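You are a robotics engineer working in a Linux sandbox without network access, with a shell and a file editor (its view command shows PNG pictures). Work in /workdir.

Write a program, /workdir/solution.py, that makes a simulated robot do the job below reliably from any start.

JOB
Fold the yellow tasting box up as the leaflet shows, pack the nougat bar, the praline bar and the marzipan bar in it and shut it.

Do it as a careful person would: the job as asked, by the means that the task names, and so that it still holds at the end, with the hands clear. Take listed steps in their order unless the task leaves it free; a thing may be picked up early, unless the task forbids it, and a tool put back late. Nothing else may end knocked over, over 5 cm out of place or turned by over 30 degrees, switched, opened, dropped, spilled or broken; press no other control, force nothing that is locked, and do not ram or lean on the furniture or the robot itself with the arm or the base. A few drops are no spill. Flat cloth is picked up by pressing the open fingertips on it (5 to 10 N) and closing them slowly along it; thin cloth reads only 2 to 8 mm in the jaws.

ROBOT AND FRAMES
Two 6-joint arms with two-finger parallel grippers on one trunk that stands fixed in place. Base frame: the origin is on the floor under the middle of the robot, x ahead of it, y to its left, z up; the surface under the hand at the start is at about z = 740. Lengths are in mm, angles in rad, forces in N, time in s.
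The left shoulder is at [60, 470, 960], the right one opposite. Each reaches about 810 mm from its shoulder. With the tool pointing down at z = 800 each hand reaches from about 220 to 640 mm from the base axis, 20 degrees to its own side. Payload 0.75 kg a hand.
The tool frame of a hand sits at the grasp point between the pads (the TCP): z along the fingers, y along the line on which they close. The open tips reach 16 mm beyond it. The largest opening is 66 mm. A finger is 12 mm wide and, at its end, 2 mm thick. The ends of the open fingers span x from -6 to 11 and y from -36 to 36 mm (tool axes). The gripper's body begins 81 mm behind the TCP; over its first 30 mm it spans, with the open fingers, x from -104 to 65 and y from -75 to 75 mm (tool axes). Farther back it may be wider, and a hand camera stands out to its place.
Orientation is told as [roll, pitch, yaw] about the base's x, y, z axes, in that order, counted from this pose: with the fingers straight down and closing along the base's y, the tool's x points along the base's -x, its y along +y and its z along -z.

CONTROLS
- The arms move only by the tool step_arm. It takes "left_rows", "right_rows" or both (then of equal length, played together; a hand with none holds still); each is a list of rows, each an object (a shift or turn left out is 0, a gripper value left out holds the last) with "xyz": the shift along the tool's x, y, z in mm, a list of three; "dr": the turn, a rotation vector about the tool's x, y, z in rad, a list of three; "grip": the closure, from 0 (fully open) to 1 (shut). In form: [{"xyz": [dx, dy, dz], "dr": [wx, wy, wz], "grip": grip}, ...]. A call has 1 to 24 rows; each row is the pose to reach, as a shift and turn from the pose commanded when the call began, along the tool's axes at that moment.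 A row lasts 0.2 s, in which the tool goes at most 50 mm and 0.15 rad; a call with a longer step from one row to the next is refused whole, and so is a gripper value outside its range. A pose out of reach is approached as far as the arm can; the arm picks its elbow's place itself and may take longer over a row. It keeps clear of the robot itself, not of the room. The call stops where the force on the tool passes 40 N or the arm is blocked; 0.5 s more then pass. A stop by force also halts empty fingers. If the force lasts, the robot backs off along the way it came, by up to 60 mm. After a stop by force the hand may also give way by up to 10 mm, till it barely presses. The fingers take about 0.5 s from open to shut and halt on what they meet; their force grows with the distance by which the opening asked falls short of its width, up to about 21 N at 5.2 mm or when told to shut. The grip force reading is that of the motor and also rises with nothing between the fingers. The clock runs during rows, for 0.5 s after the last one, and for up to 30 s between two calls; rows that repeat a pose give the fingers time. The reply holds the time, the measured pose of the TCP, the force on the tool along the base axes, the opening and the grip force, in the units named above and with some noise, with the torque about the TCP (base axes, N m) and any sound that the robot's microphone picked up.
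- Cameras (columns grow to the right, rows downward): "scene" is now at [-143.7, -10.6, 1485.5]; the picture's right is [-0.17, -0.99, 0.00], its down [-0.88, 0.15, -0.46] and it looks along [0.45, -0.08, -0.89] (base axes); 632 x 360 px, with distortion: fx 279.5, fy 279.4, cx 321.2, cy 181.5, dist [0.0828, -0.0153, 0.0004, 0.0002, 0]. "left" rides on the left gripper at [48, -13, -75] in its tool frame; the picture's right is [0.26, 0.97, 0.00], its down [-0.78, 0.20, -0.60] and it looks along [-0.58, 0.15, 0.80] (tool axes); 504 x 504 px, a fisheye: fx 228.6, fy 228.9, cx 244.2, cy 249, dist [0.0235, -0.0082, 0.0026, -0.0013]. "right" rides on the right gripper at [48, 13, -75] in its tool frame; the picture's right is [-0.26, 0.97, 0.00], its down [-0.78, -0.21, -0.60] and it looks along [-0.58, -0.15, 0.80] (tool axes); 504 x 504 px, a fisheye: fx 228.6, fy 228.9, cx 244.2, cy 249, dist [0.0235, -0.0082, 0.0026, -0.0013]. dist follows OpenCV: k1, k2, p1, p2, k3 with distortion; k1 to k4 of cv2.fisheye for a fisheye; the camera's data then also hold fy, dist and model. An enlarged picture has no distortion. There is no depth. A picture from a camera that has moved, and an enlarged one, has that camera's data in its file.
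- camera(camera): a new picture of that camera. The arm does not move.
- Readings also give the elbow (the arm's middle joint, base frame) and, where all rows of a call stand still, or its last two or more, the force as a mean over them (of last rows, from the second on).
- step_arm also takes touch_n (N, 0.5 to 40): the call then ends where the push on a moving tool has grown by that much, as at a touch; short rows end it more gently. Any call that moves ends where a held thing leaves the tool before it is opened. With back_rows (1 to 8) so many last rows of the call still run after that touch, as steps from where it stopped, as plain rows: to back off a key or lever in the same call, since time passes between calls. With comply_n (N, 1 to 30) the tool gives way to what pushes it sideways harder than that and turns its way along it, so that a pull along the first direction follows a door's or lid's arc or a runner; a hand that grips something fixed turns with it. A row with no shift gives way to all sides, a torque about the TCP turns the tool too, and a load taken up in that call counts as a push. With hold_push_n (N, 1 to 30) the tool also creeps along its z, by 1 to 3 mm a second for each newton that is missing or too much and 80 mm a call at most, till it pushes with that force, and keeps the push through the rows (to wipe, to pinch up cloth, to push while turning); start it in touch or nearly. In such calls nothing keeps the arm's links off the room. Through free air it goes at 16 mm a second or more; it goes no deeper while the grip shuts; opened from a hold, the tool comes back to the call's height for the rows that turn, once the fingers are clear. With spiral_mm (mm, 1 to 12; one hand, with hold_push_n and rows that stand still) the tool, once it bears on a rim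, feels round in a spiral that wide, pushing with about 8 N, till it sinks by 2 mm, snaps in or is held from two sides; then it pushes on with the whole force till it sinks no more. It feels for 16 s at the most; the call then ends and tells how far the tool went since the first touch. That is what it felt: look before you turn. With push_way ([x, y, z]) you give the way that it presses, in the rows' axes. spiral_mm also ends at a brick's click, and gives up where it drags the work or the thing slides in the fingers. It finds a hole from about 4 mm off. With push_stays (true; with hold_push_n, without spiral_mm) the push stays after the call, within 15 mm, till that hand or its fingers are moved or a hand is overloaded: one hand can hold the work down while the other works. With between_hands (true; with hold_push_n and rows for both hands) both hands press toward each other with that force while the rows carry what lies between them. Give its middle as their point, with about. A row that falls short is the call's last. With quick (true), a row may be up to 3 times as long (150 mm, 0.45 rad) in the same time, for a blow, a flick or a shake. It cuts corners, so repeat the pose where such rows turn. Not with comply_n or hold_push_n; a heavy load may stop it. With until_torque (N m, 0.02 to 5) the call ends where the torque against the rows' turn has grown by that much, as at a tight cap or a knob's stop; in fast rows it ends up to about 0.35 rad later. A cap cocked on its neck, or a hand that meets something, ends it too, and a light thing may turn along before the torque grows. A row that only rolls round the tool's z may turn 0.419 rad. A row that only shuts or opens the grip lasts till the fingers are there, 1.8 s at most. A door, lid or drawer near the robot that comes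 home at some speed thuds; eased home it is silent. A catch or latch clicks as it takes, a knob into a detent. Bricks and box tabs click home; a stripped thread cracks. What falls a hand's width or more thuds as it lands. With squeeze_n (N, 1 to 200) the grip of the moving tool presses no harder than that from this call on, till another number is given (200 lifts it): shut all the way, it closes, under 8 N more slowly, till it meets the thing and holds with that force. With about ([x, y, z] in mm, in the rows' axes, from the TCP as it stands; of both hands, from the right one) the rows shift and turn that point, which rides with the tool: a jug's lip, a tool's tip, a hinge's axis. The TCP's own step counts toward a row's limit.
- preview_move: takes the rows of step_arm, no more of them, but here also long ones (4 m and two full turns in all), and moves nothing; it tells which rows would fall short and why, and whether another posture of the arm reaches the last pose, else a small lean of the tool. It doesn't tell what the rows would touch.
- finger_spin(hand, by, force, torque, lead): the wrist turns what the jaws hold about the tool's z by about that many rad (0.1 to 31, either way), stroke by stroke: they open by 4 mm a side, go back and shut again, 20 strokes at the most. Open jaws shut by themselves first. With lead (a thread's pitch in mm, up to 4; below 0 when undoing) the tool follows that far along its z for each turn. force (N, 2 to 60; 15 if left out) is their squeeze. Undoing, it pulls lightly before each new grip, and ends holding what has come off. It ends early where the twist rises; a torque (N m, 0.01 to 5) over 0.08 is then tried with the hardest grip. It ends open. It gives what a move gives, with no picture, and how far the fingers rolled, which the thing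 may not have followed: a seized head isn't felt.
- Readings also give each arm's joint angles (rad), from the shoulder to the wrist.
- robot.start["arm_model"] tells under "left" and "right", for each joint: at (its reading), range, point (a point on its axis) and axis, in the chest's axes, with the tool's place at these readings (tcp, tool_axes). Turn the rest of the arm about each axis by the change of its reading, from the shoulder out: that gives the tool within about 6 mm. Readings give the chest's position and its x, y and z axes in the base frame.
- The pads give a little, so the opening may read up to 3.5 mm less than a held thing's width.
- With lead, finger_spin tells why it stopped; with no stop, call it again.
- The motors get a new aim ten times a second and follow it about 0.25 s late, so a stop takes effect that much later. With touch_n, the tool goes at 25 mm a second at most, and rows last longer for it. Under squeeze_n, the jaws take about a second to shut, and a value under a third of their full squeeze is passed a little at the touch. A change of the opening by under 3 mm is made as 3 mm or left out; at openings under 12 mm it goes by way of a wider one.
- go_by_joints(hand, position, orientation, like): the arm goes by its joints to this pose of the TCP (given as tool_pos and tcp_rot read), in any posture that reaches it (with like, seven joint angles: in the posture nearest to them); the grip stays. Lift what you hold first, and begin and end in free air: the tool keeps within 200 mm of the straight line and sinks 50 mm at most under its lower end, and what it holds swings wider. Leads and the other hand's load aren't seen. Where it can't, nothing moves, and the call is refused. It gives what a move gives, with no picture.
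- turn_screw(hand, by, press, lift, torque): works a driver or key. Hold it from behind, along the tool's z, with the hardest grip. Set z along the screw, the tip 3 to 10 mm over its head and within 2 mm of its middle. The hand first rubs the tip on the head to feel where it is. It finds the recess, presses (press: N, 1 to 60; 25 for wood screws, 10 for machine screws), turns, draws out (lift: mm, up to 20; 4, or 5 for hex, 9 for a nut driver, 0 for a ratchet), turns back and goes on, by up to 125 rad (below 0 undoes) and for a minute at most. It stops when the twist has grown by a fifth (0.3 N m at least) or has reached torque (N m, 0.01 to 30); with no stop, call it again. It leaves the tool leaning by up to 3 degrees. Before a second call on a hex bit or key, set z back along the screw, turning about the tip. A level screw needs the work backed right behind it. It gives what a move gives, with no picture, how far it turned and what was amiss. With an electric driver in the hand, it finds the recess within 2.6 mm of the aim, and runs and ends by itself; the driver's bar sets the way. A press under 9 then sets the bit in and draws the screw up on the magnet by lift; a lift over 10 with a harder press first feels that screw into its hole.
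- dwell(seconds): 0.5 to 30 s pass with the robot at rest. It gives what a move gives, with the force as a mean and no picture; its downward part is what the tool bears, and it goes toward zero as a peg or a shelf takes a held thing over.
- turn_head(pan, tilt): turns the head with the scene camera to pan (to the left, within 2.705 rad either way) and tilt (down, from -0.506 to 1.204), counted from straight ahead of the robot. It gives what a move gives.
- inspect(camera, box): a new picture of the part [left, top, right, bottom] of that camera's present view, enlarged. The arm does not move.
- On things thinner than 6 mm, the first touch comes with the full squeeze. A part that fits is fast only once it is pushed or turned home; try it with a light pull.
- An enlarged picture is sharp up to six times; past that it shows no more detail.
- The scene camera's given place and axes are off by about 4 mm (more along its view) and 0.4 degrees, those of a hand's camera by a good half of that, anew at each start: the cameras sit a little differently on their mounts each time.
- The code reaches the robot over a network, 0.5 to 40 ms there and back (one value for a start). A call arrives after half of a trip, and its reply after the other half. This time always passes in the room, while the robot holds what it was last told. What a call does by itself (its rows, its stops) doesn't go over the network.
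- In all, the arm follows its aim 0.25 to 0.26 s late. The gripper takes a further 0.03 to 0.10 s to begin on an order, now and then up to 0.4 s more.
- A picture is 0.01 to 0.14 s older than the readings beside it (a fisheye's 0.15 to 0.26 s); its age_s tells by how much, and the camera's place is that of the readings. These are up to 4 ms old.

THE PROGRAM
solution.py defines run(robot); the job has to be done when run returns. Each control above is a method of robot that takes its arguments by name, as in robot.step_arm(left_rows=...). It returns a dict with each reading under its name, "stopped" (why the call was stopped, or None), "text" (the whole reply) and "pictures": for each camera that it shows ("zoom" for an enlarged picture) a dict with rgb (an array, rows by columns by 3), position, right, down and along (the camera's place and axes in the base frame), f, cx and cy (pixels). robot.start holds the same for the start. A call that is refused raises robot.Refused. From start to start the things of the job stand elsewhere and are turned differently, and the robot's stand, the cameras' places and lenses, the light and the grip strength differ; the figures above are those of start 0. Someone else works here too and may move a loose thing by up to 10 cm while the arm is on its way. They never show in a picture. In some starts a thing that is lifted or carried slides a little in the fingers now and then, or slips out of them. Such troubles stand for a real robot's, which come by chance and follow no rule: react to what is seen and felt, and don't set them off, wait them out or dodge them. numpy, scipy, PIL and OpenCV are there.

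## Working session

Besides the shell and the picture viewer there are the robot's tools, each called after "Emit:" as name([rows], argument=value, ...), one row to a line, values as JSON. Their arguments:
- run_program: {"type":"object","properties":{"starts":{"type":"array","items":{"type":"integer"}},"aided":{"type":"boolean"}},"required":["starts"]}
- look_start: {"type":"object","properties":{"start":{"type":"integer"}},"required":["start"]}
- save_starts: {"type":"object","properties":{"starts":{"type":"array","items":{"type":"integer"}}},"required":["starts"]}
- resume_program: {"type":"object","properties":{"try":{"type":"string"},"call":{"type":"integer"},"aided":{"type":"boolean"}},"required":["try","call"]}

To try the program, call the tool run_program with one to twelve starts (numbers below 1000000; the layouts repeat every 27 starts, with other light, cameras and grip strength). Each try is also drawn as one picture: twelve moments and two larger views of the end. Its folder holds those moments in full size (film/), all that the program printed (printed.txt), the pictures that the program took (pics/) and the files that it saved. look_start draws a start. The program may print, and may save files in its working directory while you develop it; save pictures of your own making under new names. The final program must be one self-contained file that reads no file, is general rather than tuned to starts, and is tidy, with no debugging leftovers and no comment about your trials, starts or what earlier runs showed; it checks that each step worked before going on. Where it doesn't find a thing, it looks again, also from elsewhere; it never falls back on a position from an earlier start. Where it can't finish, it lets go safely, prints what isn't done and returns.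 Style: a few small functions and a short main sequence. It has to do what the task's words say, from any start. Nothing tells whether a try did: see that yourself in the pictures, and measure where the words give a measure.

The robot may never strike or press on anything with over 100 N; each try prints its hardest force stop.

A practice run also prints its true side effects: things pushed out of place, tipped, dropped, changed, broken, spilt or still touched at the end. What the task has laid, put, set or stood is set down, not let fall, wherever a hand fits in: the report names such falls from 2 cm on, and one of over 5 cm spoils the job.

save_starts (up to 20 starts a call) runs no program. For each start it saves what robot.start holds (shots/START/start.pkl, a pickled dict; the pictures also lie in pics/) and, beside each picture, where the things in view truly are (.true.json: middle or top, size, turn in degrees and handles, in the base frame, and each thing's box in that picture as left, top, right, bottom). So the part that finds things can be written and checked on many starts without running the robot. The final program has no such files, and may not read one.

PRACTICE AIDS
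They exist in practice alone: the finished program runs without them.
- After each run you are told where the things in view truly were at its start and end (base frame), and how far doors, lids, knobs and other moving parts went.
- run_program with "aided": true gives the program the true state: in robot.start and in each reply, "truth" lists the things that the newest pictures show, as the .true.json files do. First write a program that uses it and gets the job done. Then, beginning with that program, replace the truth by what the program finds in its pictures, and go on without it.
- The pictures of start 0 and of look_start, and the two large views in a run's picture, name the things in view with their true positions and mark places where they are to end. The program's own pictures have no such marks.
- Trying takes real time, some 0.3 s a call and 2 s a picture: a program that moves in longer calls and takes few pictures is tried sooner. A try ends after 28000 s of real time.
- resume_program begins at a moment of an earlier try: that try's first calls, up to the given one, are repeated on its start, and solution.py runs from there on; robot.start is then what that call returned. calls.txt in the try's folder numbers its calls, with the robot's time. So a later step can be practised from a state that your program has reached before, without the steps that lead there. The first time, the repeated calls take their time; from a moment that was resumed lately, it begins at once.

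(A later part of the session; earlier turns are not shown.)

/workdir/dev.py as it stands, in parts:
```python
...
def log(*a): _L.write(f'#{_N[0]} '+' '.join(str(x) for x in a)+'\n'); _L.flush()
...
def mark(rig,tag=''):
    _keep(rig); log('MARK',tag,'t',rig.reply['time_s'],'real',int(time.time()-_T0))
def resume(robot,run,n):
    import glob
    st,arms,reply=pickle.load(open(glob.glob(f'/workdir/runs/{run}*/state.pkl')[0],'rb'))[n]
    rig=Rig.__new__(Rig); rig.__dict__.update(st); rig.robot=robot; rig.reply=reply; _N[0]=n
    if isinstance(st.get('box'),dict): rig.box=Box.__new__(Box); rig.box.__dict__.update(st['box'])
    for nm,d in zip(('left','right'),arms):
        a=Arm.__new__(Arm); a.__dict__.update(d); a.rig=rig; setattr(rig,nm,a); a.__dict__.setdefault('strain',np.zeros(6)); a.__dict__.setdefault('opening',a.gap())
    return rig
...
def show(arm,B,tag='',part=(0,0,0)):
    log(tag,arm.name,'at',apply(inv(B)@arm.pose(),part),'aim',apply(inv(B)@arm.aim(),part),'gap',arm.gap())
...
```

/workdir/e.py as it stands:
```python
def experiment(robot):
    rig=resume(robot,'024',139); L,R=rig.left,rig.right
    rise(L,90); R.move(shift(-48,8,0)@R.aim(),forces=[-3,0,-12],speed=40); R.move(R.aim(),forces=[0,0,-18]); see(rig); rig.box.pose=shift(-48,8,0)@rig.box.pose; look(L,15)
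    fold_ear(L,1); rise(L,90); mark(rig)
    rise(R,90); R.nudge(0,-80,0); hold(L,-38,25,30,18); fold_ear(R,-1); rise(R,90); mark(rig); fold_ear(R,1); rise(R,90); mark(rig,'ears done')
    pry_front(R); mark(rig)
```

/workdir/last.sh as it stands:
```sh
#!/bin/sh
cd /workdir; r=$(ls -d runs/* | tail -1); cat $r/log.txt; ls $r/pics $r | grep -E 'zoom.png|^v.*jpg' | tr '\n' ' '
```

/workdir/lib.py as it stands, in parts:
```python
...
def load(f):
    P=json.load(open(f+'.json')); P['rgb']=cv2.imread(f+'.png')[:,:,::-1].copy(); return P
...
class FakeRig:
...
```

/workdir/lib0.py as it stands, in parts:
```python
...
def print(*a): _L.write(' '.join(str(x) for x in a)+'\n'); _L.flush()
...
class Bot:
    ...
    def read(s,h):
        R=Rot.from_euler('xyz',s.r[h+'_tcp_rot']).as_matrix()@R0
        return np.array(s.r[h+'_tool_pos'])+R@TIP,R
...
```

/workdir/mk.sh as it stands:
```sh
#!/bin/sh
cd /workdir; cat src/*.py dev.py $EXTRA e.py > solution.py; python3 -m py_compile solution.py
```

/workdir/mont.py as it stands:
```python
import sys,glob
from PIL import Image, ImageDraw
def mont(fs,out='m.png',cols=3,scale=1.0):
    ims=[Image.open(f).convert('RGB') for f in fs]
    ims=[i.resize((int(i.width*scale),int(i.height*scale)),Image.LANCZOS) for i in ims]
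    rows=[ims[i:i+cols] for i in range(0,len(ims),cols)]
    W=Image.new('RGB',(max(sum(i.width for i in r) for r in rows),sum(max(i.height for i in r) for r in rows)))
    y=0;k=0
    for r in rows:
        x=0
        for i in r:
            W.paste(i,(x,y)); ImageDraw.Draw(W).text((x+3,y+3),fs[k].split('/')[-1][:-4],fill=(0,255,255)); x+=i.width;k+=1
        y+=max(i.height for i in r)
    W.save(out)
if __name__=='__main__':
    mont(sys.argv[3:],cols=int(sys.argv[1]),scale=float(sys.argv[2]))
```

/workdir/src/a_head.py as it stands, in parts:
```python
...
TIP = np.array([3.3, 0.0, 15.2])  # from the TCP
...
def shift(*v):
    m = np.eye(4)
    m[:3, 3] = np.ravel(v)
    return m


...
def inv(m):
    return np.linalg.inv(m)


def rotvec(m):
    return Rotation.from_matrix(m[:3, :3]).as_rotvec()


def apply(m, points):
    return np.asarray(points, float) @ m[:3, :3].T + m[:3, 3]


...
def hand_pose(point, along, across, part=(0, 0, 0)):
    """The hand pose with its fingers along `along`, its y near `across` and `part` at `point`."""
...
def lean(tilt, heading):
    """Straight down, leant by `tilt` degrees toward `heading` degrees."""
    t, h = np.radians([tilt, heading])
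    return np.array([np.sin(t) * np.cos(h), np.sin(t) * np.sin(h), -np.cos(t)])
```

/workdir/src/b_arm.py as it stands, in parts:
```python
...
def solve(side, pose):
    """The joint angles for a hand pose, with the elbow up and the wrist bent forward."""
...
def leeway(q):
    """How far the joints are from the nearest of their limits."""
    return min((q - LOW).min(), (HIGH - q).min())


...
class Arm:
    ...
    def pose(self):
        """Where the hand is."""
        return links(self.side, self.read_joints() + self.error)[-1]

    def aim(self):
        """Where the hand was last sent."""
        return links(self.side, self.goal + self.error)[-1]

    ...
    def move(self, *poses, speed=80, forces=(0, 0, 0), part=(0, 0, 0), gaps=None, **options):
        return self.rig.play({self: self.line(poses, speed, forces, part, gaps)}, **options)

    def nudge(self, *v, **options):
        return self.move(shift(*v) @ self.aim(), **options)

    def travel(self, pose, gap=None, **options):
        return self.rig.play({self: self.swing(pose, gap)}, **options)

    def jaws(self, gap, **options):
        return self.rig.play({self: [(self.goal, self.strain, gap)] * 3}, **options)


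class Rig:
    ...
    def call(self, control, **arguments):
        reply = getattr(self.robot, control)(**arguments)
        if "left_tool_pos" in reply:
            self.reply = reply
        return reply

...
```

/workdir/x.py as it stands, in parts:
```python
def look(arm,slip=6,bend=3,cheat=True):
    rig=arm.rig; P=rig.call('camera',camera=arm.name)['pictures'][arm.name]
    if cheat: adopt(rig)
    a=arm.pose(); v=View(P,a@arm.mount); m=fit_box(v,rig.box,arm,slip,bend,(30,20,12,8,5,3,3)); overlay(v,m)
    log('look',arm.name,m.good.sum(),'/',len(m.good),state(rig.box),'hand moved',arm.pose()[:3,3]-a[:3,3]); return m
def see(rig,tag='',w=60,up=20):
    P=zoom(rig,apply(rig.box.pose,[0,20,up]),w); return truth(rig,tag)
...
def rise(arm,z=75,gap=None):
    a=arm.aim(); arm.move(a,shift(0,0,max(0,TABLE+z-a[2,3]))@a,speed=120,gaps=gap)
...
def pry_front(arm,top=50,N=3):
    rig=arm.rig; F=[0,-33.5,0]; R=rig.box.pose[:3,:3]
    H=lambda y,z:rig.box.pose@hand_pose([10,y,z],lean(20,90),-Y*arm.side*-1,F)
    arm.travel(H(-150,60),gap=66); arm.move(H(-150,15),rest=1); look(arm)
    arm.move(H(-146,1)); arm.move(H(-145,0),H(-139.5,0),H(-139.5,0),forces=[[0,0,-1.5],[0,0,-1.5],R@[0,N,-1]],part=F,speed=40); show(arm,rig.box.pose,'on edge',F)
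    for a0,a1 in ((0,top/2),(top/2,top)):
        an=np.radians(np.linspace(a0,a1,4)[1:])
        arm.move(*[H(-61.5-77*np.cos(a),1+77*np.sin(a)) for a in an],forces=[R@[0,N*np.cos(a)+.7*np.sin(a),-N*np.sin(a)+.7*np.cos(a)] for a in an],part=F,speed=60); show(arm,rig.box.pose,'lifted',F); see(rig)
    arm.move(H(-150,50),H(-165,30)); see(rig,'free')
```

```bash
cd /workdir; ls pics runs/002_start0/pics runs/003_start0/pics | head -80; python3 mont.py 2 1 runs/024_start9/pics/171_zoom.png runs/024_start9/pics/166_zoom.png
```

```text
pics:

runs/002_start0/pics:
000_left.json
000_left.png
000_right.json
000_right.png
000_scene.json
000_scene.png
001_zoom.json
001_zoom.png
002_zoom.json
002_zoom.png
003_zoom.json
003_zoom.png
004_zoom.json
004_zoom.png
005_zoom.json
005_zoom.png
006_zoom.json
006_zoom.png
007_zoom.json
007_zoom.png
008_zoom.json
008_zoom.png
009_zoom.json
009_zoom.png

runs/003_start0/pics:
000_left.json
000_left.png
000_right.json
000_right.png
000_scene.json
000_scene.png
005_scene.json
005_scene.png
006_zoom.json
006_zoom.png
007_zoom.json
007_zoom.png
008_zoom.json
008_zoom.png
010_zoom.json
010_zoom.png
011_left.json
011_left.png
014_zoom.json
014_zoom.png
016_scene.json
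016_scene.png
018_zoom.json
018_zoom.png
021_right.json
021_right.png
```

View /workdir/m.png

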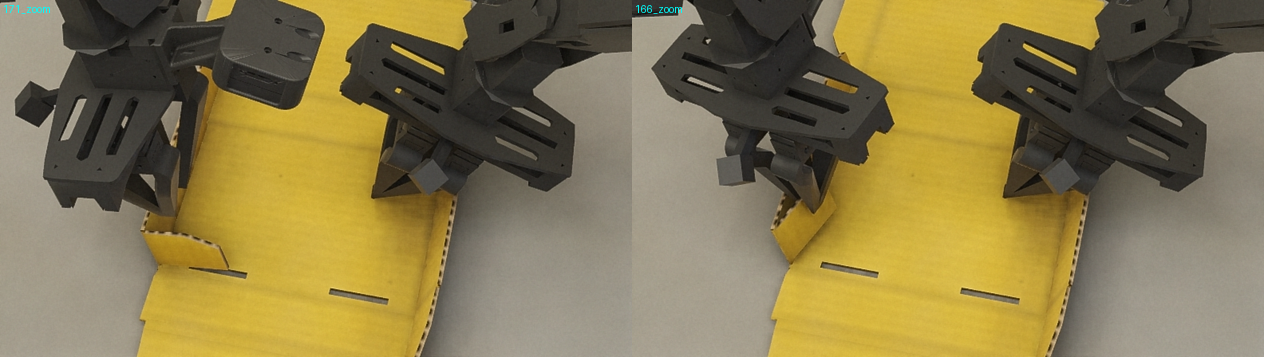

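```bash
cd /workdir; sed -i 's/rig=arm.rig; F=\[0,-33.5,0\]; R=rig.box.pose\[:3,:3\]/rig=arm.rig; F=[0,33.5*arm.side,0]; R=rig.box.pose[:3,:3]/; s/lean(20,90),-Y\*arm.side\*-1,F)/lean(20,90),-Y*arm.side,F)/' x.py; grep -n "def pry_front" -A3 x.py; EXTRA="x.py" ./mk.sh; cat > t.py <<'E'
from lib import *
rig=FakeRig('024',139)
B=shift(-48,8,0)@rig.box.pose
F=[0,33.5,0]
for y,z in ((-150,60),(-146,1),(-139.5,0),(-111,60)):
    p=B@hand_pose([10,y,z],lean(20,90),-Y,F); q=solve(1,p); print(q.round(2),leeway(q), apply(inv(B)@p,[0,-33.5,0]))
E
python3 t.py
```

```text
35:def pry_front(arm,top=50,N=3):
36-    rig=arm.rig; F=[0,33.5*arm.side,0]; R=rig.box.pose[:3,:3]
37-    H=lambda y,z:rig.box.pose@hand_pose([10,y,z],lean(20,90),-Y*arm.side,F)
38-    arm.travel(H(-150,60),gap=66); arm.move(H(-150,15),rest=1); look(arm)
[ 1.3  0.7  1.3 -0.4  1.1  0.1] 0.4376995270344515 [ 10.  -87.   82.9]
[ 1.3  0.8  1.3 -0.4  1.   0.2] 0.33200872449826746 [ 10.  -83.   23.9]
[ 1.3  0.8  1.3 -0.4  1.   0.2] 0.3293054885506036 [ 10.  -76.5  22.9]
[ 1.3  0.7  1.3 -0.4  1.1  0.1] 0.42984950480398953 [ 10.  -48.   82.9]
```

Emit:
resume_program(try="024_start9", call=139, aided=true)

```text
start 9: the program ran to its end; ended at 254 s after 44 calls; force stops 0; side effects: tasting is still touched; picture: runs/025_start9/film.png
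truly, at the start (base frame, mm): yellow tasting box middle [389.0, -120.0, 741.0], turned -88.0 degrees; nougat bar middle [434.0, -333.0, 750.0], turned 38.0 degrees; yellow tasting box inside top [391.0, -120.0, 743.0], turned -88.0 degrees; praline bar middle [618.0, -309.0, 750.0], turned 114.0 degrees; marzipan bar middle [544.0, 343.0, 750.0], turned -80.0 degrees; yellow tasting box left front ear middle [305.0, -23.0, 741.0], turned to 0.0 degrees (shut 90.0, open 0.0); yellow tasting box right side middle [393.0, -220.0, 741.0], turned to 0.0 degrees (shut 90.0, open 0.0); yellow tasting box left side middle [386.0, -20.0, 741.0], turned to 0.0 degrees (shut 90.0, open 0.0); yellow tasting box right back ear middle [472.0, -217.0, 741.0], turned to 0.0 degrees (shut 90.0, open 0.0); yellow tasting box right front ear middle [312.0, -222.0, 741.0], turned to 0.0 degrees (shut 90.0, open 0.0); yellow tasting box wall top middle [287.0, -123.0, 741.0], turned to -0.0 degrees (shut 90.0, open 0.0); yellow tasting box front wall middle [309.0, -123.0, 741.0], turned to -0.0 degrees (shut 90.0, open 0.0); yellow tasting box inner wall middle [266.0, -124.0, 741.0], turned to -0.0 degrees (shut 90.0, open 0.0); yellow tasting box right lid wing middle [550.0, -205.0, 741.0], turned to 0.0 degrees (shut 90.0, open 0.0); yellow tasting box left back ear middle [465.0, -17.0, 741.0], turned to 0.0 degrees (shut 90.0, open 0.0); yellow tasting box back wall middle [470.0, -117.0, 741.0], turned to -0.0 degrees (shut 90.0, open 0.0)
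truly, at the end (base frame, mm): yellow tasting box middle [368.0, 6.0, 741.0], turned -104.0 degrees; nougat bar middle [434.0, -333.0, 750.0], turned 38.0 degrees; yellow tasting box inside top [370.0, 6.0, 743.0], turned -104.0 degrees; praline bar middle [618.0, -309.0, 750.0], turned 114.0 degrees; marzipan bar middle [544.0, 343.0, 750.0], turned -80.0 degrees; yellow tasting box left back ear middle [442.0, 55.0, 764.0], turned to 86.8 degrees (shut 90.0, open 0.0); yellow tasting box left side middle [389.0, 89.0, 760.0], turned to 76.0 degrees (shut 90.0, open 0.0); yellow tasting box back wall middle [446.0, -14.0, 742.0], turned to 0.1 degrees (shut 90.0, open 0.0); yellow tasting box inner wall middle [248.0, 36.0, 742.0], turned to 0.4 degrees (shut 90.0, open 0.0); yellow tasting box wall top middle [269.0, 31.0, 742.0], turned to 0.0 degrees (shut 90.0, open 0.0); yellow tasting box front wall middle [290.0, 26.0, 742.0], turned to 0.2 degrees (shut 90.0, open 0.0); yellow tasting box left front ear middle [326.0, 83.0, 765.0], turned to 87.0 degrees (shut 90.0, open 0.0); yellow tasting box right front ear middle [294.0, -45.0, 767.0], turned to 86.6 degrees (shut 90.0, open 0.0); yellow tasting box right back ear middle [409.0, -75.0, 766.0], turned to 85.0 degrees (shut 90.0, open 0.0); yellow tasting box lid middle [518.0, -32.0, 742.0], turned to -0.1 degrees (shut 90.0, open 0.0); yellow tasting box right side middle [346.0, -80.0, 759.0], turned to 68.1 degrees (shut 90.0, open 0.0)
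truly, parts that move: yellow tasting box left front ear turns from 90 (shut) to 0 (open) degrees: 0 at the start, -0.3 to 156.6 on the way, 87 at the end; yellow tasting box right side turns from 90 (shut) to 0 (open) degrees: 0 at the start, 0 to 72.3 on the way, 68.1 at the end; yellow tasting box left side turns from 90 (shut) to 0 (open) degrees: 0 at the start, 0 to 76.7 on the way, 76 at the end; yellow tasting box right back ear turns from 90 (shut) to 0 (open) degrees: 0 at the start, 0 to 150.8 on the way, 85 at the end; yellow tasting box right front ear turns from 90 (shut) to 0 (open) degrees: 0 at the start, 0 to 152.3 on the way, 86.6 at the end; yellow tasting box wall top turns from 90 (shut) to 0 (open) degrees: -0 at the start, -0 to -0 on the way, 0 at the end; yellow tasting box front wall turns from 90 (shut) to 0 (open) degrees: -0 at the start, -0 to 0.2 on the way, 0.2 at the end; yellow tasting box inner wall turns from 90 (shut) to 0 (open) degrees: -0 at the start, -0 to 0.4 on the way, 0.4 at the end
```

```bash
cd /workdir; ./last.sh; python3 mont.py 1 1 runs/025_start9/film.png
```

```text
#143   TRUE  364,0,-104 RS=72 RBE=53 LS=76 LFE=87 RFE=2
#144   TRUE  364,0,-104 RS=72 LS=76 LFE=87 RFE=2
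#144 look left 154 / 333 368,-1,-104 RS=72 RBE=54 LS=76 LFE=87 hand moved [ 2.1 -0.9  1.5]
#146   TRUE  364,0,-104 RS=72 RBE=53 LS=76 RFE=2
#146 look left 93 / 174 368,-1,-104 RS=71 RBE=52 LS=76 LFE=87 hand moved [0.5 0.4 0.1]
#148 gripped left at [-99.3  91.5   3.2] aim [-99.   92.    1.5] gap 1.9
#154 MARK  t 194.5 real 97
#158   TRUE  368,0,-104 LBE=87 LS=76 RBE=53 LFE=87 RS=72
#158 look left 136 / 321 369,-0,-104 RS=72 RBE=54 LS=77 LFE=87 LBE=87 hand moved [-2.1 -0.1 -1.2]
#160 hold left at [-39.7  25.7   3.6] aim [-38.  25.   2.] gap 0.0
#163   TRUE  368,5,-104 LBE=87 LS=76 RFE=2 LFE=87 RS=72 RBE=53
#163 look right 182 / 283 370,4,-104 RS=72 RFE=3 RBE=53 LS=75 LFE=87 LBE=86 hand moved [ 1.7 -0.2  1.7]
#165 gripped right at [ 95.7 -87.9   2.1] aim [ 99.  -92.    1.5] gap 2.5
#171 MARK  t 232.5 real 156
#173   TRUE  368,6,-104 LBE=87 LS=76 RBE=53 LFE=87 RS=70
#173 look right 179 / 345 370,2,-104 RS=69 RFE=86 RBE=53 LS=75 LFE=85 LBE=87 hand moved [-0.6  0.9 -0.9]
#175 gripped right at [96.2 88.6 -0.1] aim [99.  92.   1.5] gap 3.4
#181 MARK ears done t 251.9 real 189
#183 TXT right hand out of reach, approached as far as the arm can: row 1 (row 1: the arm would meet the robot's body; short by 17.0 mm and 0.017 rad)
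#183 EXC [('experiment', 618), ('pry_front', 607), ('move', 217), ('play', 257)] Trouble('a move fell short: out of reach')
v144.jpg v146.jpg v158.jpg v163.jpg v173.jpg 172_zoom.png 176_zoom.png 
```

```bash
cd /workdir
cat > e.py <<'E'
def drag(arm,dx,dy):
    arm.move(shift(dx,dy,0)@arm.aim(),forces=[3*np.sign(dx),0,-12],speed=40); arm.move(arm.aim(),forces=[0,0,-18]); arm.rig.box.pose=shift(dx,dy,0)@arm.rig.box.pose
def experiment(robot):
    rig=resume(robot,'025',181); L,R=rig.left,rig.right
    drag(L,45,0); see(rig); look(R,15); mark(rig)
    pry_front(R); mark(rig)
E
EXTRA="x.py" ./mk.sh
```

```text
(no output)
```

Emit:
resume_program(try="025_start9", call=181, aided=true)

```text
start 9: the program ran to its end; ended at 265 s after 15 calls; force stops 0; side effects: tasting is still touched; picture: runs/026_start9/film.png
truly, at the start (base frame, mm): yellow tasting box middle [389.0, -120.0, 741.0], turned -88.0 degrees; nougat bar middle [434.0, -333.0, 750.0], turned 38.0 degrees; yellow tasting box inside top [391.0, -120.0, 743.0], turned -88.0 degrees; praline bar middle [618.0, -309.0, 750.0], turned 114.0 degrees; marzipan bar middle [544.0, 343.0, 750.0], turned -80.0 degrees; yellow tasting box left front ear middle [305.0, -23.0, 741.0], turned to 0.0 degrees (shut 90.0, open 0.0); yellow tasting box right side middle [393.0, -220.0, 741.0], turned to 0.0 degrees (shut 90.0, open 0.0); yellow tasting box left side middle [386.0, -20.0, 741.0], turned to 0.0 degrees (shut 90.0, open 0.0); yellow tasting box right back ear middle [472.0, -217.0, 741.0], turned to 0.0 degrees (shut 90.0, open 0.0); yellow tasting box right front ear middle [312.0, -222.0, 741.0], turned to 0.0 degrees (shut 90.0, open 0.0); yellow tasting box wall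 top middle [287.0, -123.0, 741.0], turned to -0.0 degrees (shut 90.0, open 0.0); yellow tasting box front wall middle [309.0, -123.0, 741.0], turned to -0.0 degrees (shut 90.0, open 0.0); yellow tasting box inner wall middle [266.0, -124.0, 741.0], turned to -0.0 degrees (shut 90.0, open 0.0); yellow tasting box right lid wing middle [550.0, -205.0, 741.0], turned to 0.0 degrees (shut 90.0, open 0.0); yellow tasting box left back ear middle [465.0, -17.0, 741.0], turned to 0.0 degrees (shut 90.0, open 0.0); yellow tasting box back wall middle [470.0, -117.0, 741.0], turned to -0.0 degrees (shut 90.0, open 0.0)
truly, at the end (base frame, mm): yellow tasting box middle [423.0, 14.0, 741.0], turned -103.0 degrees; nougat bar middle [434.0, -333.0, 750.0], turned 38.0 degrees; yellow tasting box inside top [425.0, 13.0, 743.0], turned -103.0 degrees; praline bar middle [618.0, -309.0, 750.0], turned 114.0 degrees; marzipan bar middle [544.0, 343.0, 750.0], turned -80.0 degrees; yellow tasting box left back ear middle [495.0, 64.0, 764.0], turned to 86.7 degrees (shut 90.0, open 0.0); yellow tasting box inner wall middle [305.0, 40.0, 753.0], turned to -0.3 degrees (shut 90.0, open 0.0); yellow tasting box left side middle [442.0, 97.0, 760.0], turned to 76.0 degrees (shut 90.0, open 0.0); yellow tasting box wall top middle [324.0, 36.0, 743.0], turned to 25.9 degrees (shut 90.0, open 0.0); yellow tasting box back wall middle [501.0, -4.0, 742.0], turned to 0.1 degrees (shut 90.0, open 0.0); yellow tasting box front wall middle [345.0, 31.0, 742.0], turned to 0.5 degrees (shut 90.0, open 0.0); yellow tasting box left front ear middle [379.0, 89.0, 765.0], turned to 86.9 degrees (shut 90.0, open 0.0); yellow tasting box right front ear middle [350.0, -39.0, 767.0], turned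 to 86.4 degrees (shut 90.0, open 0.0); yellow tasting box right back ear middle [467.0, -67.0, 766.0], turned to 84.7 degrees (shut 90.0, open 0.0); yellow tasting box lid middle [575.0, -20.0, 742.0], turned to -0.1 degrees (shut 90.0, open 0.0); yellow tasting box left lid wing middle [597.0, 68.0, 742.0], turned to 1.4 degrees (shut 90.0, open 0.0)
truly, parts that move: yellow tasting box left front ear turns from 90 (shut) to 0 (open) degrees: 0 at the start, 0 to 87.2 on the way, 86.9 at the end; yellow tasting box right side turns from 90 (shut) to 0 (open) degrees: 0 at the start, 0 to 72.2 on the way, 68.1 at the end; yellow tasting box left side turns from 90 (shut) to 0 (open) degrees: 0 at the start, 0 to 76.1 on the way, 76 at the end; yellow tasting box right back ear turns from 90 (shut) to 0 (open) degrees: 0 at the start, 0 to 150.8 on the way, 84.7 at the end; yellow tasting box right front ear turns from 90 (shut) to 0 (open) degrees: 0 at the start, 0 to 152.3 on the way, 86.4 at the end; yellow tasting box wall top turns from 90 (shut) to 0 (open) degrees: -0 at the start, -0 to 25.9 on the way, 25.9 at the end; yellow tasting box front wall turns from 90 (shut) to 0 (open) degrees: -0 at the start, -0 to 5.8 on the way, 0.5 at the end; yellow tasting box inner wall turns from 90 (shut) to 0 (open) degrees: -0 at the start, -0.3 to 15 on the way, -0.3 at the end
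```

```bash
cd /workdir; ./last.sh; r=$(ls -d runs/* | tail -1); python3 mont.py 2 1 $r/pics/*zoom.png
```

```text
#184   TRUE  420,12,-104 LBE=87 LS=76 RS=68 LFE=87 RBE=85 RFE=86
#185   TRUE  420,12,-104 LBE=87 LS=76 RS=68 LFE=87 RBE=85 RFE=86
#185 look right 265 / 449 422,11,-104 RS=68 RFE=87 RBE=85 LS=76 LFE=87 LBE=87 hand moved [ 0.4  1.  -1.8]
#185 MARK  t 254.5 real 140
#188   TRUE  419,12,-104 LBE=87 LS=76 RFE=86 LFE=87 RBE=85
#188 look right 248 / 356 423,14,-104 RS=68 RFE=88 RBE=85 LS=76 LFE=89 LBE=87 hand moved [3.2 2.9 3. ]
#190 on edge right at [  10.6 -138.6    2.4] aim [  10.  -139.5   -0. ] gap 66.1
#191 lifted right at [  12.5 -123.9   33.9] aim [  10.  -131.3   33.5] gap 66.0
#192   TRUE  423,13,-103 LBE=87 IW=15 LS=76 WT=25 FW=6 RFE=86 LFE=87 RBE=85
#193 lifted right at [ 17.1 -82.5  56.3] aim [  10. -111.   60.] gap 66.0
#194   TRUE  423,14,-103 LBE=87 LS=76 RFE=86 WT=26 LFE=87 RS=68 RBE=85
#196   TRUE free 423,14,-103 LBE=87 LS=76 WT=26 LFE=87 RFE=86 RBE=85
#196 MARK  t 264.6 real 160
v185.jpg v188.jpg 226_zoom.png 234_zoom.png 236_zoom.png 238_zoom.png 
```

```bash
cd /workdir; r=$(ls -d runs/* | tail -1); echo $r; python3 mont.py 2 1 $r/pics/*zoom.png
```

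```text
runs/026_start9
```

View /workdir/m.png

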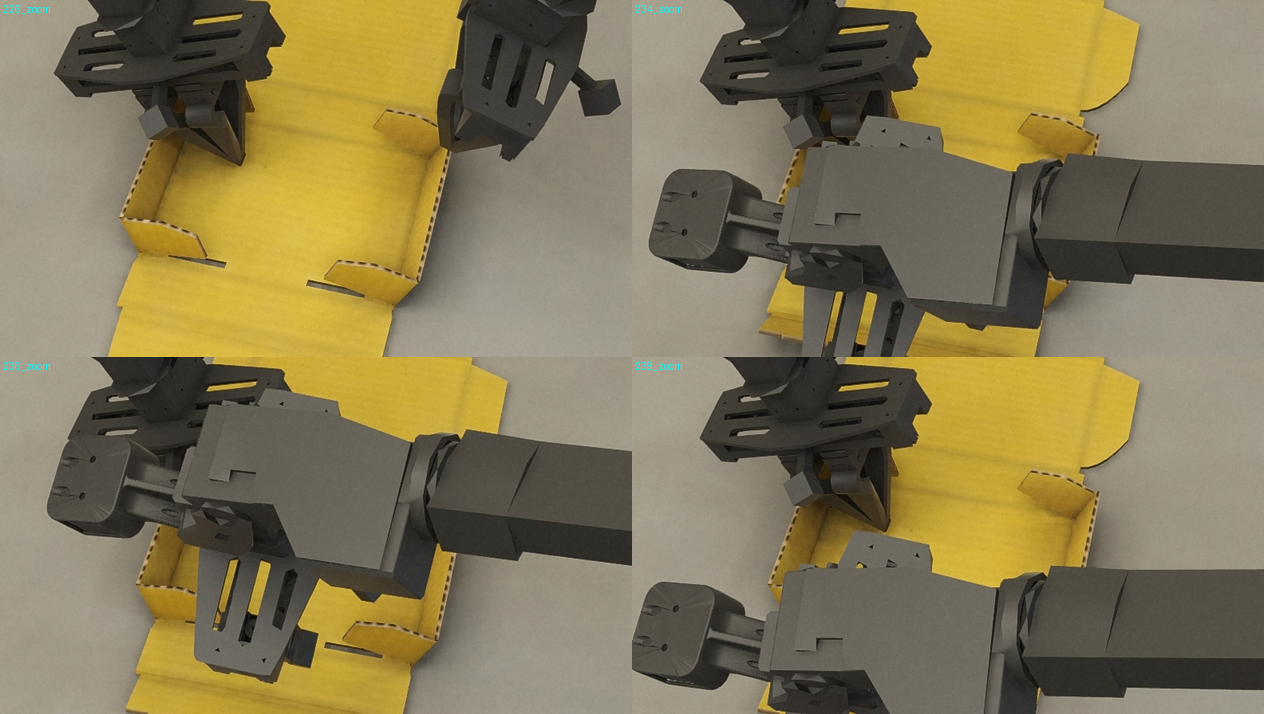

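```bash
cd /workdir
cat >> x.py <<'E'

def drag(arm,dx,dy):
    arm.move(shift(dx,dy,0)@arm.aim(),forces=[3*np.sign(dx),0,-12],speed=40); arm.move(arm.aim(),forces=[0,0,-18]); arm.rig.box.pose=shift(dx,dy,0)@arm.rig.box.pose
def preview(arm,poses,gap=None):
    ms=[shift(TIP)@inv(arm.command)@m@shift(-TIP) for m in poses]
    r=arm.rig.call('preview_move',**{arm.name+'_rows':[dict(xyz=m[:3,3].tolist(),dr=rotvec(m).tolist()) for m in ms]})
    return r['text']
def raise_front(arm,tilt=33,x=15):
    rig=arm.rig; F=[0,33.5*arm.side,0]; R=rig.box.pose[:3,:3]
    H=lambda y,z:rig.box.pose@hand_pose([x,y,z],lean(tilt,90),-Y*arm.side,F)
    arm.travel(H(-148,40),gap=66); arm.move(H(-146,12),rest=1); look(arm)
    arm.move(H(-140,2),H(-125,1),H(-102,1),forces=[[0,0,0],[0,0,-1],R@[0,1.5,-1]],part=F,speed=50); show(arm,rig.box.pose,'under',F); see(rig)
    for an,rs,fs in (((10,20,35),(37,33,29),(2,2,2)),((55,75,97),(27,27,27),(2,2,2.5))):
        an=np.radians(an)
        arm.move(*[H(-61.5-r*np.cos(a)-1.5*np.sin(a),1.5+r*np.sin(a)-1.5*np.cos(a)) for a,r in zip(an,rs)],forces=[R@[0,np.sin(a)+.5*np.cos(a),np.cos(a)]*f for a,f in zip(an,fs)],part=F,speed=50,rest=3); show(arm,rig.box.pose,'up',F); see(rig)
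    arm.move(H(-80,25),H(-125,20)); see(rig,'free')
E
cat > e.py <<'E'
import re
def experiment(robot):
    rig=resume(robot,'026',196); L,R=rig.left,rig.right
    a=R.aim(); 
    for tilt in (0,20,35,50):
      for z in (742,790):
        xs=np.arange(340,179,-8.)
        t=preview(R,[hand_pose([x,0,z],lean(tilt,0),-X,[0,33.5,0]) for x in xs])
        m=re.search(r'rows? (\d+)',t); log('tilt',tilt,z,xs[int(m.group(1))-1] if m else None,t[:150].replace('\n',' ') if tilt==0 else '')
    raise_front(R); mark(rig)
E
EXTRA="x.py" ./mk.sh; python3 -c "
import pickle; s=pickle.load(open('shots/9/start.pkl','rb')); print([j['range'] for j in s['arm_model']['right']['joints']] if 'joints' in s['arm_model']['right'] else s['arm_model']['right'])"
```

```text
{'at': [0.36233, 0.04259, 0.0, 1.50517, 0.0007, 1.6057, 0.36006], 'range': [[-3.05433, 3.05433], [-1.81514, 1.22173], [0.0, 0.0], [0.03491, 3.10669], [-3.05433, 3.05433], [-1.8326, 2.19911], [-3.05433, 3.05433]], 'point': [[60.0, -470.0, -48.0], [60.0, -470.0, 0.0], [60.0, -470.0, 0.0], [127.6, -444.4, 297.2], [314.5, -373.5, 301.8], [408.0, -338.1, 304.1], [406.8, -338.5, 199.3]], 'axis': [[0.0, 0.0, 1.0], [-0.3544, 0.9351, 0.0], [0.0, 0.0, 0.0], [-0.3544, 0.9351, 0.0], [0.9348, 0.3544, 0.023], [-0.3545, 0.9351, 0.0007], [-0.0115, -0.0036, -0.9999]], 'slides': [False, False, False, False, False, False, False], 'tcp': [405.8, -338.8, 104.4], 'tool_axes': [[-0.9999, -0.0015, 0.0107], [-0.0015, 1.0, -0.0036], [-0.0107, -0.0036, -0.9999]]}
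```

Emit:
resume_program(try="026_start9", call=196, aided=true)

```text
start 9: the program ran to its end; ended at 275 s after 19 calls; force stops 0; side effects: tasting is still touched; picture: runs/027_start9/film.png
truly, at the start (base frame, mm): yellow tasting box middle [389.0, -120.0, 741.0], turned -88.0 degrees; nougat bar middle [434.0, -333.0, 750.0], turned 38.0 degrees; yellow tasting box inside top [391.0, -120.0, 743.0], turned -88.0 degrees; praline bar middle [618.0, -309.0, 750.0], turned 114.0 degrees; marzipan bar middle [544.0, 343.0, 750.0], turned -80.0 degrees; yellow tasting box left front ear middle [305.0, -23.0, 741.0], turned to 0.0 degrees (shut 90.0, open 0.0); yellow tasting box right side middle [393.0, -220.0, 741.0], turned to 0.0 degrees (shut 90.0, open 0.0); yellow tasting box left side middle [386.0, -20.0, 741.0], turned to 0.0 degrees (shut 90.0, open 0.0); yellow tasting box right back ear middle [472.0, -217.0, 741.0], turned to 0.0 degrees (shut 90.0, open 0.0); yellow tasting box right front ear middle [312.0, -222.0, 741.0], turned to 0.0 degrees (shut 90.0, open 0.0); yellow tasting box wall top middle [287.0, -123.0, 741.0], turned to -0.0 degrees (shut 90.0, open 0.0); yellow tasting box front wall middle [309.0, -123.0, 741.0], turned to -0.0 degrees (shut 90.0, open 0.0); yellow tasting box inner wall middle [266.0, -124.0, 741.0], turned to -0.0 degrees (shut 90.0, open 0.0); yellow tasting box right lid wing middle [550.0, -205.0, 741.0], turned to 0.0 degrees (shut 90.0, open 0.0); yellow tasting box left back ear middle [465.0, -17.0, 741.0], turned to 0.0 degrees (shut 90.0, open 0.0); yellow tasting box back wall middle [470.0, -117.0, 741.0], turned to -0.0 degrees (shut 90.0, open 0.0)
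truly, at the end (base frame, mm): yellow tasting box middle [423.0, 14.0, 741.0], turned -102.0 degrees; nougat bar middle [434.0, -333.0, 750.0], turned 38.0 degrees; praline bar middle [618.0, -309.0, 750.0], turned 114.0 degrees; marzipan bar middle [544.0, 343.0, 750.0], turned -80.0 degrees; yellow tasting box inner wall middle [331.0, 34.0, 793.0], turned to 2.2 degrees (shut 90.0, open 0.0); yellow tasting box wall top middle [338.0, 32.0, 772.0], turned to 22.4 degrees (shut 90.0, open 0.0); yellow tasting box left back ear middle [495.0, 66.0, 765.0], turned to 86.7 degrees (shut 90.0, open 0.0); yellow tasting box front wall middle [351.0, 29.0, 755.0], turned to 48.1 degrees (shut 90.0, open 0.0); yellow tasting box left side middle [442.0, 98.0, 759.0], turned to 73.8 degrees (shut 90.0, open 0.0); yellow tasting box back wall middle [502.0, -4.0, 742.0], turned to 0.1 degrees (shut 90.0, open 0.0); yellow tasting box right front ear middle [351.0, -40.0, 767.0], turned to 86.6 degrees (shut 90.0, open 0.0); yellow tasting box left front ear middle [379.0, 90.0, 765.0], turned to 87.2 degrees (shut 90.0, open 0.0); yellow tasting box right back ear middle [467.0, -67.0, 766.0], turned to 84.7 degrees (shut 90.0, open 0.0); yellow tasting box right side middle [404.0, -73.0, 759.0], turned to 67.6 degrees (shut 90.0, open 0.0); yellow tasting box lid middle [575.0, -20.0, 742.0], turned to -0.1 degrees (shut 90.0, open 0.0); yellow tasting box left lid wing middle [596.0, 68.0, 742.0], turned to 1.4 degrees (shut 90.0, open 0.0)
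truly, parts that move: yellow tasting box left front ear turns from 90 (shut) to 0 (open) degrees: 0 at the start, 0 to 120.8 on the way, 87.2 at the end; yellow tasting box right side turns from 90 (shut) to 0 (open) degrees: 0 at the start, 0 to 68.1 on the way, 67.6 at the end; yellow tasting box left side turns from 90 (shut) to 0 (open) degrees: 0 at the start, 0 to 76 on the way, 73.8 at the end; yellow tasting box right back ear turns from 90 (shut) to 0 (open) degrees: 0 at the start, 0 to 85 on the way, 84.7 at the end; yellow tasting box right front ear turns from 90 (shut) to 0 (open) degrees: 0 at the start, 0 to 108 on the way, 86.6 at the end; yellow tasting box wall top turns from 90 (shut) to 0 (open) degrees: -0 at the start, -0 to 37.7 on the way, 22.4 at the end; yellow tasting box front wall turns from 90 (shut) to 0 (open) degrees: -0 at the start, -0 to 96.4 on the way, 48.1 at the end; yellow tasting box inner wall turns from 90 (shut) to 0 (open) degrees: -0 at the start, -0.3 to 15 on the way, 2.2 at the end
```

```bash
cd /workdir; ./last.sh | cut -c1-260
```

```text
#197 TXT right hand would fall short: row 18, 19, 20, 21 (row 18: the arm would meet the robot's body; short by 11.0 mm and 0.0 rad; no clear posture reaches the last pose from here; it does with the tool turned by [0.0, 0.524, 0.0] rad about the base axes)
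#197 tilt 0 742 204.0 right hand would fall short: row 18, 19, 20, 21 (row 18: the arm would meet the robot's body; short by 11.0 mm and 0.0 rad; no clear posture reaches t
#198 TXT right hand would fall short: row 20, 21 (row 20: the arm would meet the robot's body; short by 6.0 mm and 0.0 rad; no clear posture reaches the last pose from here; it does with the tool turned by [0.0, 0.524, 0.0] rad about the base axes)
#198 tilt 0 790 188.0 right hand would fall short: row 20, 21 (row 20: the arm would meet the robot's body; short by 6.0 mm and 0.0 rad; no clear posture reaches the last p
#199 TXT right hand would fall short: row 13, 14, 15, 16, 17, 18, 19, 20, 21 (row 13: the arm would meet the robot's body; short by 8.0 mm and 0.0 rad; no clear posture reaches the last pose from here)
#199 tilt 20 742 244.0 
#200 TXT right hand would fall short: row 18, 19, 20, 21 (row 18: the arm would meet the robot's body; short by 9.0 mm and 0.0 rad; no clear posture reaches the last pose from here)
#200 tilt 20 790 204.0 
#201 TXT right hand would fall short: row 10, 11, 12, 13, 14, 15, 16, 17, 18, 19, 20, 21 (row 10: the arm would meet the robot's body; short by 5.0 mm and 0.0 rad; no clear posture reaches the last pose from here)
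#201 tilt 35 742 268.0 
#202 TXT right hand would fall short: row 15, 16, 17, 18, 19, 20, 21 (row 15: the arm would meet the robot's body; short by 5.0 mm and 0.0 rad; no clear posture reaches the last pose from here)
#202 tilt 35 790 228.0 
#203 TXT right hand would fall short: row 9, 10, 11, 12, 13, 14, 15, 16, 17, 18, 19, 20, 21 (row 9: the arm would meet the robot's body; short by 11.0 mm and 0.0 rad; no clear posture reaches the last pose from here)
#203 tilt 50 742 276.0 
#204 TXT right hand would fall short: row 8, 9, 10, 11, 12, 13, 14, 15, 16, 17, 18, 19, 20, 21 (row 8: the arm would meet the robot's body; short by 3.0 mm and 0.0 rad; no clear posture reaches the last pose from here)
#204 tilt 50 790 284.0 
#207   TRUE  423,14,-103 LBE=87 WT=26 LS=76 RFE=86 LFE=87 RBE=85
#207 look right 246 / 335 425,14,-103 WT=27 RS=67 RFE=89 RBE=85 LS=74 LFE=90 LBE=87 hand moved [0.1 0.2 0.5]
#208 under right at [ 16.4 -96.1   1.8] aim [  15. -102.    1.] gap 66.0
#209   TRUE  423,14,-103 FW=8 WT=38 LBE=87 IW=4 LS=76 RFE=86 LFE=87 RS=68 RBE=85
#210 up right at [ 18.1 -74.6  13.8] aim [ 15.  -86.1  16.9] gap 66.0
#211   TRUE  423,14,-102 WT=27 LBE=87 FW=46 IW=2 LS=76 RFE=86 LFE=87 RS=68 RBE=85
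#212 up right at [ 18.2 -57.9  22.3] aim [ 15.  -59.7  28.5] gap 66.0
#213   TRUE  423,14,-102 IW=2 WT=22 LBE=87 FW=96 LS=74 RFE=108 LFE=121 RS=68 RBE=85
#215   TRUE free 423,14,-102 IW=2 WT=22 LBE=87 FW=48 LS=74 RFE=87 LFE=87 RBE=85 RS=68
#215 MARK  t 274.7 real 45
v207.jpg 240_zoom.png 253_zoom.png 255_zoom.png 257_zoom.png 259_zoom.png 
```

```bash
cd /workdir
cat >> x.py <<'E'
def jaw_pose(rig,x,a,b,side):
    a,b=np.array(a,float),np.array(b,float); d=a-b; c=(a+b)/2
    return rig.box.pose@hand_pose([x,*c],lean(np.degrees(np.arctan2(d[1],d[0])),90),-Y*side),np.linalg.norm(d)
def roll_front(arm,x=25):
    rig=arm.rig; R=rig.box.pose[:3,:3]
    J=lambda a,b:jaw_pose(rig,x,a,b,arm.side)
    p,g=J((-112,58),(-138,32)); arm.travel(p,gap=g,rest=1); look(arm)
    for steps in ([((-75,58),(-100,31),(0,.5,0)),((-41,58),(-65,30),(0,1.5,0))],[((-33,45),(-65,27),(0,1,-1)),((-34,31),(-65,24),(0,.5,-2))],[((-42,20),(-64,20),(0,0,-2))]):
        P=[J(a,b) for a,b,f in steps]
        arm.move(*[p for p,g in P],gaps=[g for p,g in P],forces=[R@f for a,b,f in steps],speed=50); show(arm,rig.box.pose,'roll'); see(rig)
    p,g=J((-53.5,18),(-63,18)); arm.move(p,p,gaps=[10,0],rest=3); show(arm,rig.box.pose,'pinch'); see(rig)
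    arm.jaws(30); see(rig,'open'); rise(arm,90); arm.nudge(0,-90,0); see(rig,'free')
E
cat > e.py <<'E'
def experiment(robot):
    rig=resume(robot,'027',215); L,R=rig.left,rig.right
    roll_front(R); mark(rig)
E
EXTRA="x.py" ./mk.sh
```

```text
(no output)
```

Emit:
resume_program(try="027_start9", call=215, aided=true)

```text
start 9: the program ran to its end; ended at 276 s after 1 calls; force stops 0; side effects: tasting is still touched; picture: runs/028_start9/film.png
truly, at the start (base frame, mm): yellow tasting box middle [389.0, -120.0, 741.0], turned -88.0 degrees; nougat bar middle [434.0, -333.0, 750.0], turned 38.0 degrees; yellow tasting box inside top [391.0, -120.0, 743.0], turned -88.0 degrees; praline bar middle [618.0, -309.0, 750.0], turned 114.0 degrees; marzipan bar middle [544.0, 343.0, 750.0], turned -80.0 degrees; yellow tasting box left front ear middle [305.0, -23.0, 741.0], turned to 0.0 degrees (shut 90.0, open 0.0); yellow tasting box right side middle [393.0, -220.0, 741.0], turned to 0.0 degrees (shut 90.0, open 0.0); yellow tasting box left side middle [386.0, -20.0, 741.0], turned to 0.0 degrees (shut 90.0, open 0.0); yellow tasting box right back ear middle [472.0, -217.0, 741.0], turned to 0.0 degrees (shut 90.0, open 0.0); yellow tasting box right front ear middle [312.0, -222.0, 741.0], turned to 0.0 degrees (shut 90.0, open 0.0); yellow tasting box wall top middle [287.0, -123.0, 741.0], turned to -0.0 degrees (shut 90.0, open 0.0); yellow tasting box front wall middle [309.0, -123.0, 741.0], turned to -0.0 degrees (shut 90.0, open 0.0); yellow tasting box inner wall middle [266.0, -124.0, 741.0], turned to -0.0 degrees (shut 90.0, open 0.0); yellow tasting box right lid wing middle [550.0, -205.0, 741.0], turned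 to 0.0 degrees (shut 90.0, open 0.0); yellow tasting box left back ear middle [465.0, -17.0, 741.0], turned to 0.0 degrees (shut 90.0, open 0.0); yellow tasting box back wall middle [470.0, -117.0, 741.0], turned to -0.0 degrees (shut 90.0, open 0.0)
truly, at the end (base frame, mm): yellow tasting box middle [423.0, 14.0, 741.0], turned -102.0 degrees; nougat bar middle [434.0, -333.0, 750.0], turned 38.0 degrees; yellow tasting box inside top [425.0, 13.0, 743.0], turned -102.0 degrees; praline bar middle [618.0, -309.0, 750.0], turned 114.0 degrees; marzipan bar middle [544.0, 343.0, 750.0], turned -80.0 degrees; yellow tasting box inner wall middle [328.0, 34.0, 791.0], turned to 1.8 degrees (shut 90.0, open 0.0); yellow tasting box left back ear middle [495.0, 66.0, 765.0], turned to 86.7 degrees (shut 90.0, open 0.0); yellow tasting box wall top middle [336.0, 33.0, 771.0], turned to 22.4 degrees (shut 90.0, open 0.0); yellow tasting box left side middle [442.0, 98.0, 759.0], turned to 73.8 degrees (shut 90.0, open 0.0); yellow tasting box front wall middle [350.0, 30.0, 755.0], turned to 44.5 degrees (shut 90.0, open 0.0); yellow tasting box back wall middle [501.0, -4.0, 742.0], turned to 0.1 degrees (shut 90.0, open 0.0); yellow tasting box right front ear middle [350.0, -40.0, 767.0], turned to 86.6 degrees (shut 90.0, open 0.0); yellow tasting box left front ear middle [379.0, 90.0, 765.0], turned to 87.2 degrees (shut 90.0, open 0.0); yellow tasting box right back ear middle [467.0, -67.0, 766.0], turned to 84.7 degrees (shut 90.0, open 0.0); yellow tasting box lid middle [575.0, -20.0, 742.0], turned to -0.1 degrees (shut 90.0, open 0.0); yellow tasting box left lid wing middle [596.0, 68.0, 742.0], turned to 1.4 degrees (shut 90.0, open 0.0)
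truly, parts that move: yellow tasting box left front ear turns from 90 (shut) to 0 (open) degrees: 0 at the start, 0 to 120.8 on the way, 87.2 at the end; yellow tasting box right side turns from 90 (shut) to 0 (open) degrees: 0 at the start, 0 to 68.1 on the way, 67.6 at the end; yellow tasting box left side turns from 90 (shut) to 0 (open) degrees: 0 at the start, 0 to 76 on the way, 73.8 at the end; yellow tasting box right back ear turns from 90 (shut) to 0 (open) degrees: 0 at the start, 0 to 84.7 on the way, 84.7 at the end; yellow tasting box right front ear turns from 90 (shut) to 0 (open) degrees: 0 at the start, 0 to 108 on the way, 86.6 at the end; yellow tasting box wall top turns from 90 (shut) to 0 (open) degrees: -0 at the start, -0 to 37.7 on the way, 22.4 at the end; yellow tasting box front wall turns from 90 (shut) to 0 (open) degrees: -0 at the start, -0 to 96.4 on the way, 44.5 at the end; yellow tasting box inner wall turns from 90 (shut) to 0 (open) degrees: -0 at the start, -0.3 to 3.9 on the way, 1.8 at the end
```

```bash
cd /workdir; ./last.sh | cut -c1-260
```

```text
#216 TXT right hand out of reach, approached as far as the arm can: row 2 (row 2: the arm would meet the robot's body; short by 15.0 mm and 0.105 rad)
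#216 EXC [('experiment', 643), ('roll_front', 635), ('travel', 223), ('play', 257)] Trouble('a move fell short: out of reach')
261_zoom.png 
```

```bash
cd /workdir; python3 - <<'E'
s=open('x.py').read()
s=s.replace("p,g=J((-112,58),(-138,32)); arm.travel(p,gap=g,rest=1); look(arm)","H=lambda y,z:rig.box.pose@hand_pose([x,y,z],lean(30,90),-Y*arm.side)\n    rise(arm,85); arm.travel(H(-118,90),gap=0); arm.move(H(-118,56),rest=1); look(arm)")
open('x.py','w').write(s)
E
EXTRA="x.py" ./mk.sh
```

```text
(no output)
```

Emit:
resume_program(try="027_start9", call=215, aided=true)

```text
start 9: the program ran to its end; ended at 293 s after 17 calls; force stops 0; side effects: tasting is still touched; picture: runs/029_start9/film.png
truly, at the start (base frame, mm): yellow tasting box middle [389.0, -120.0, 741.0], turned -88.0 degrees; nougat bar middle [434.0, -333.0, 750.0], turned 38.0 degrees; yellow tasting box inside top [391.0, -120.0, 743.0], turned -88.0 degrees; praline bar middle [618.0, -309.0, 750.0], turned 114.0 degrees; marzipan bar middle [544.0, 343.0, 750.0], turned -80.0 degrees; yellow tasting box left front ear middle [305.0, -23.0, 741.0], turned to 0.0 degrees (shut 90.0, open 0.0); yellow tasting box right side middle [393.0, -220.0, 741.0], turned to 0.0 degrees (shut 90.0, open 0.0); yellow tasting box left side middle [386.0, -20.0, 741.0], turned to 0.0 degrees (shut 90.0, open 0.0); yellow tasting box right back ear middle [472.0, -217.0, 741.0], turned to 0.0 degrees (shut 90.0, open 0.0); yellow tasting box right front ear middle [312.0, -222.0, 741.0], turned to 0.0 degrees (shut 90.0, open 0.0); yellow tasting box wall top middle [287.0, -123.0, 741.0], turned to -0.0 degrees (shut 90.0, open 0.0); yellow tasting box front wall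 middle [309.0, -123.0, 741.0], turned to -0.0 degrees (shut 90.0, open 0.0); yellow tasting box inner wall middle [266.0, -124.0, 741.0], turned to -0.0 degrees (shut 90.0, open 0.0); yellow tasting box right lid wing middle [550.0, -205.0, 741.0], turned to 0.0 degrees (shut 90.0, open 0.0); yellow tasting box left back ear middle [465.0, -17.0, 741.0], turned to 0.0 degrees (shut 90.0, open 0.0); yellow tasting box back wall middle [470.0, -117.0, 741.0], turned to -0.0 degrees (shut 90.0, open 0.0)
truly, at the end (base frame, mm): yellow tasting box middle [423.0, 14.0, 741.0], turned -102.0 degrees; nougat bar middle [434.0, -333.0, 750.0], turned 38.0 degrees; yellow tasting box inside top [424.0, 14.0, 743.0], turned -102.0 degrees; praline bar middle [618.0, -309.0, 750.0], turned 114.0 degrees; marzipan bar middle [544.0, 343.0, 750.0], turned -80.0 degrees; yellow tasting box left back ear middle [495.0, 66.0, 765.0], turned to 86.7 degrees (shut 90.0, open 0.0); yellow tasting box left side middle [441.0, 99.0, 759.0], turned to 73.6 degrees (shut 90.0, open 0.0); yellow tasting box back wall middle [501.0, -3.0, 742.0], turned to 0.1 degrees (shut 90.0, open 0.0); yellow tasting box left front ear middle [379.0, 90.0, 766.0], turned to 87.2 degrees (shut 90.0, open 0.0); yellow tasting box right front ear middle [350.0, -38.0, 766.0], turned to 86.6 degrees (shut 90.0, open 0.0); yellow tasting box right side middle [404.0, -72.0, 759.0], turned to 70.9 degrees (shut 90.0, open 0.0); yellow tasting box front wall middle [353.0, 29.0, 757.0], turned to 57.3 degrees (shut 90.0, open 0.0); yellow tasting box right back ear middle [467.0, -65.0, 766.0], turned to 84.7 degrees (shut 90.0, open 0.0); yellow tasting box wall top middle [343.0, 31.0, 776.0], turned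 to 35.0 degrees (shut 90.0, open 0.0); yellow tasting box inner wall middle [345.0, 31.0, 798.0], turned to 5.0 degrees (shut 90.0, open 0.0); yellow tasting box lid middle [574.0, -19.0, 742.0], turned to -0.1 degrees (shut 90.0, open 0.0)
truly, parts that move: yellow tasting box left front ear turns from 90 (shut) to 0 (open) degrees: 0 at the start, 0 to 142.5 on the way, 87.2 at the end; yellow tasting box right side turns from 90 (shut) to 0 (open) degrees: 0 at the start, 0 to 74.7 on the way, 70.9 at the end; yellow tasting box left side turns from 90 (shut) to 0 (open) degrees: 0 at the start, 0 to 74.7 on the way, 73.6 at the end; yellow tasting box right back ear turns from 90 (shut) to 0 (open) degrees: 0 at the start, 0 to 84.7 on the way, 84.7 at the end; yellow tasting box right front ear turns from 90 (shut) to 0 (open) degrees: 0 at the start, 0 to 142.6 on the way, 86.6 at the end; yellow tasting box wall top turns from 90 (shut) to 0 (open) degrees: -0 at the start, -0 to 68.1 on the way, 35 at the end; yellow tasting box front wall turns from 90 (shut) to 0 (open) degrees: -0 at the start, -0 to 102.5 on the way, 57.3 at the end; yellow tasting box inner wall turns from 90 (shut) to 0 (open) degrees: -0 at the start, -0 to 16.7 on the way, 5 at the end
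```

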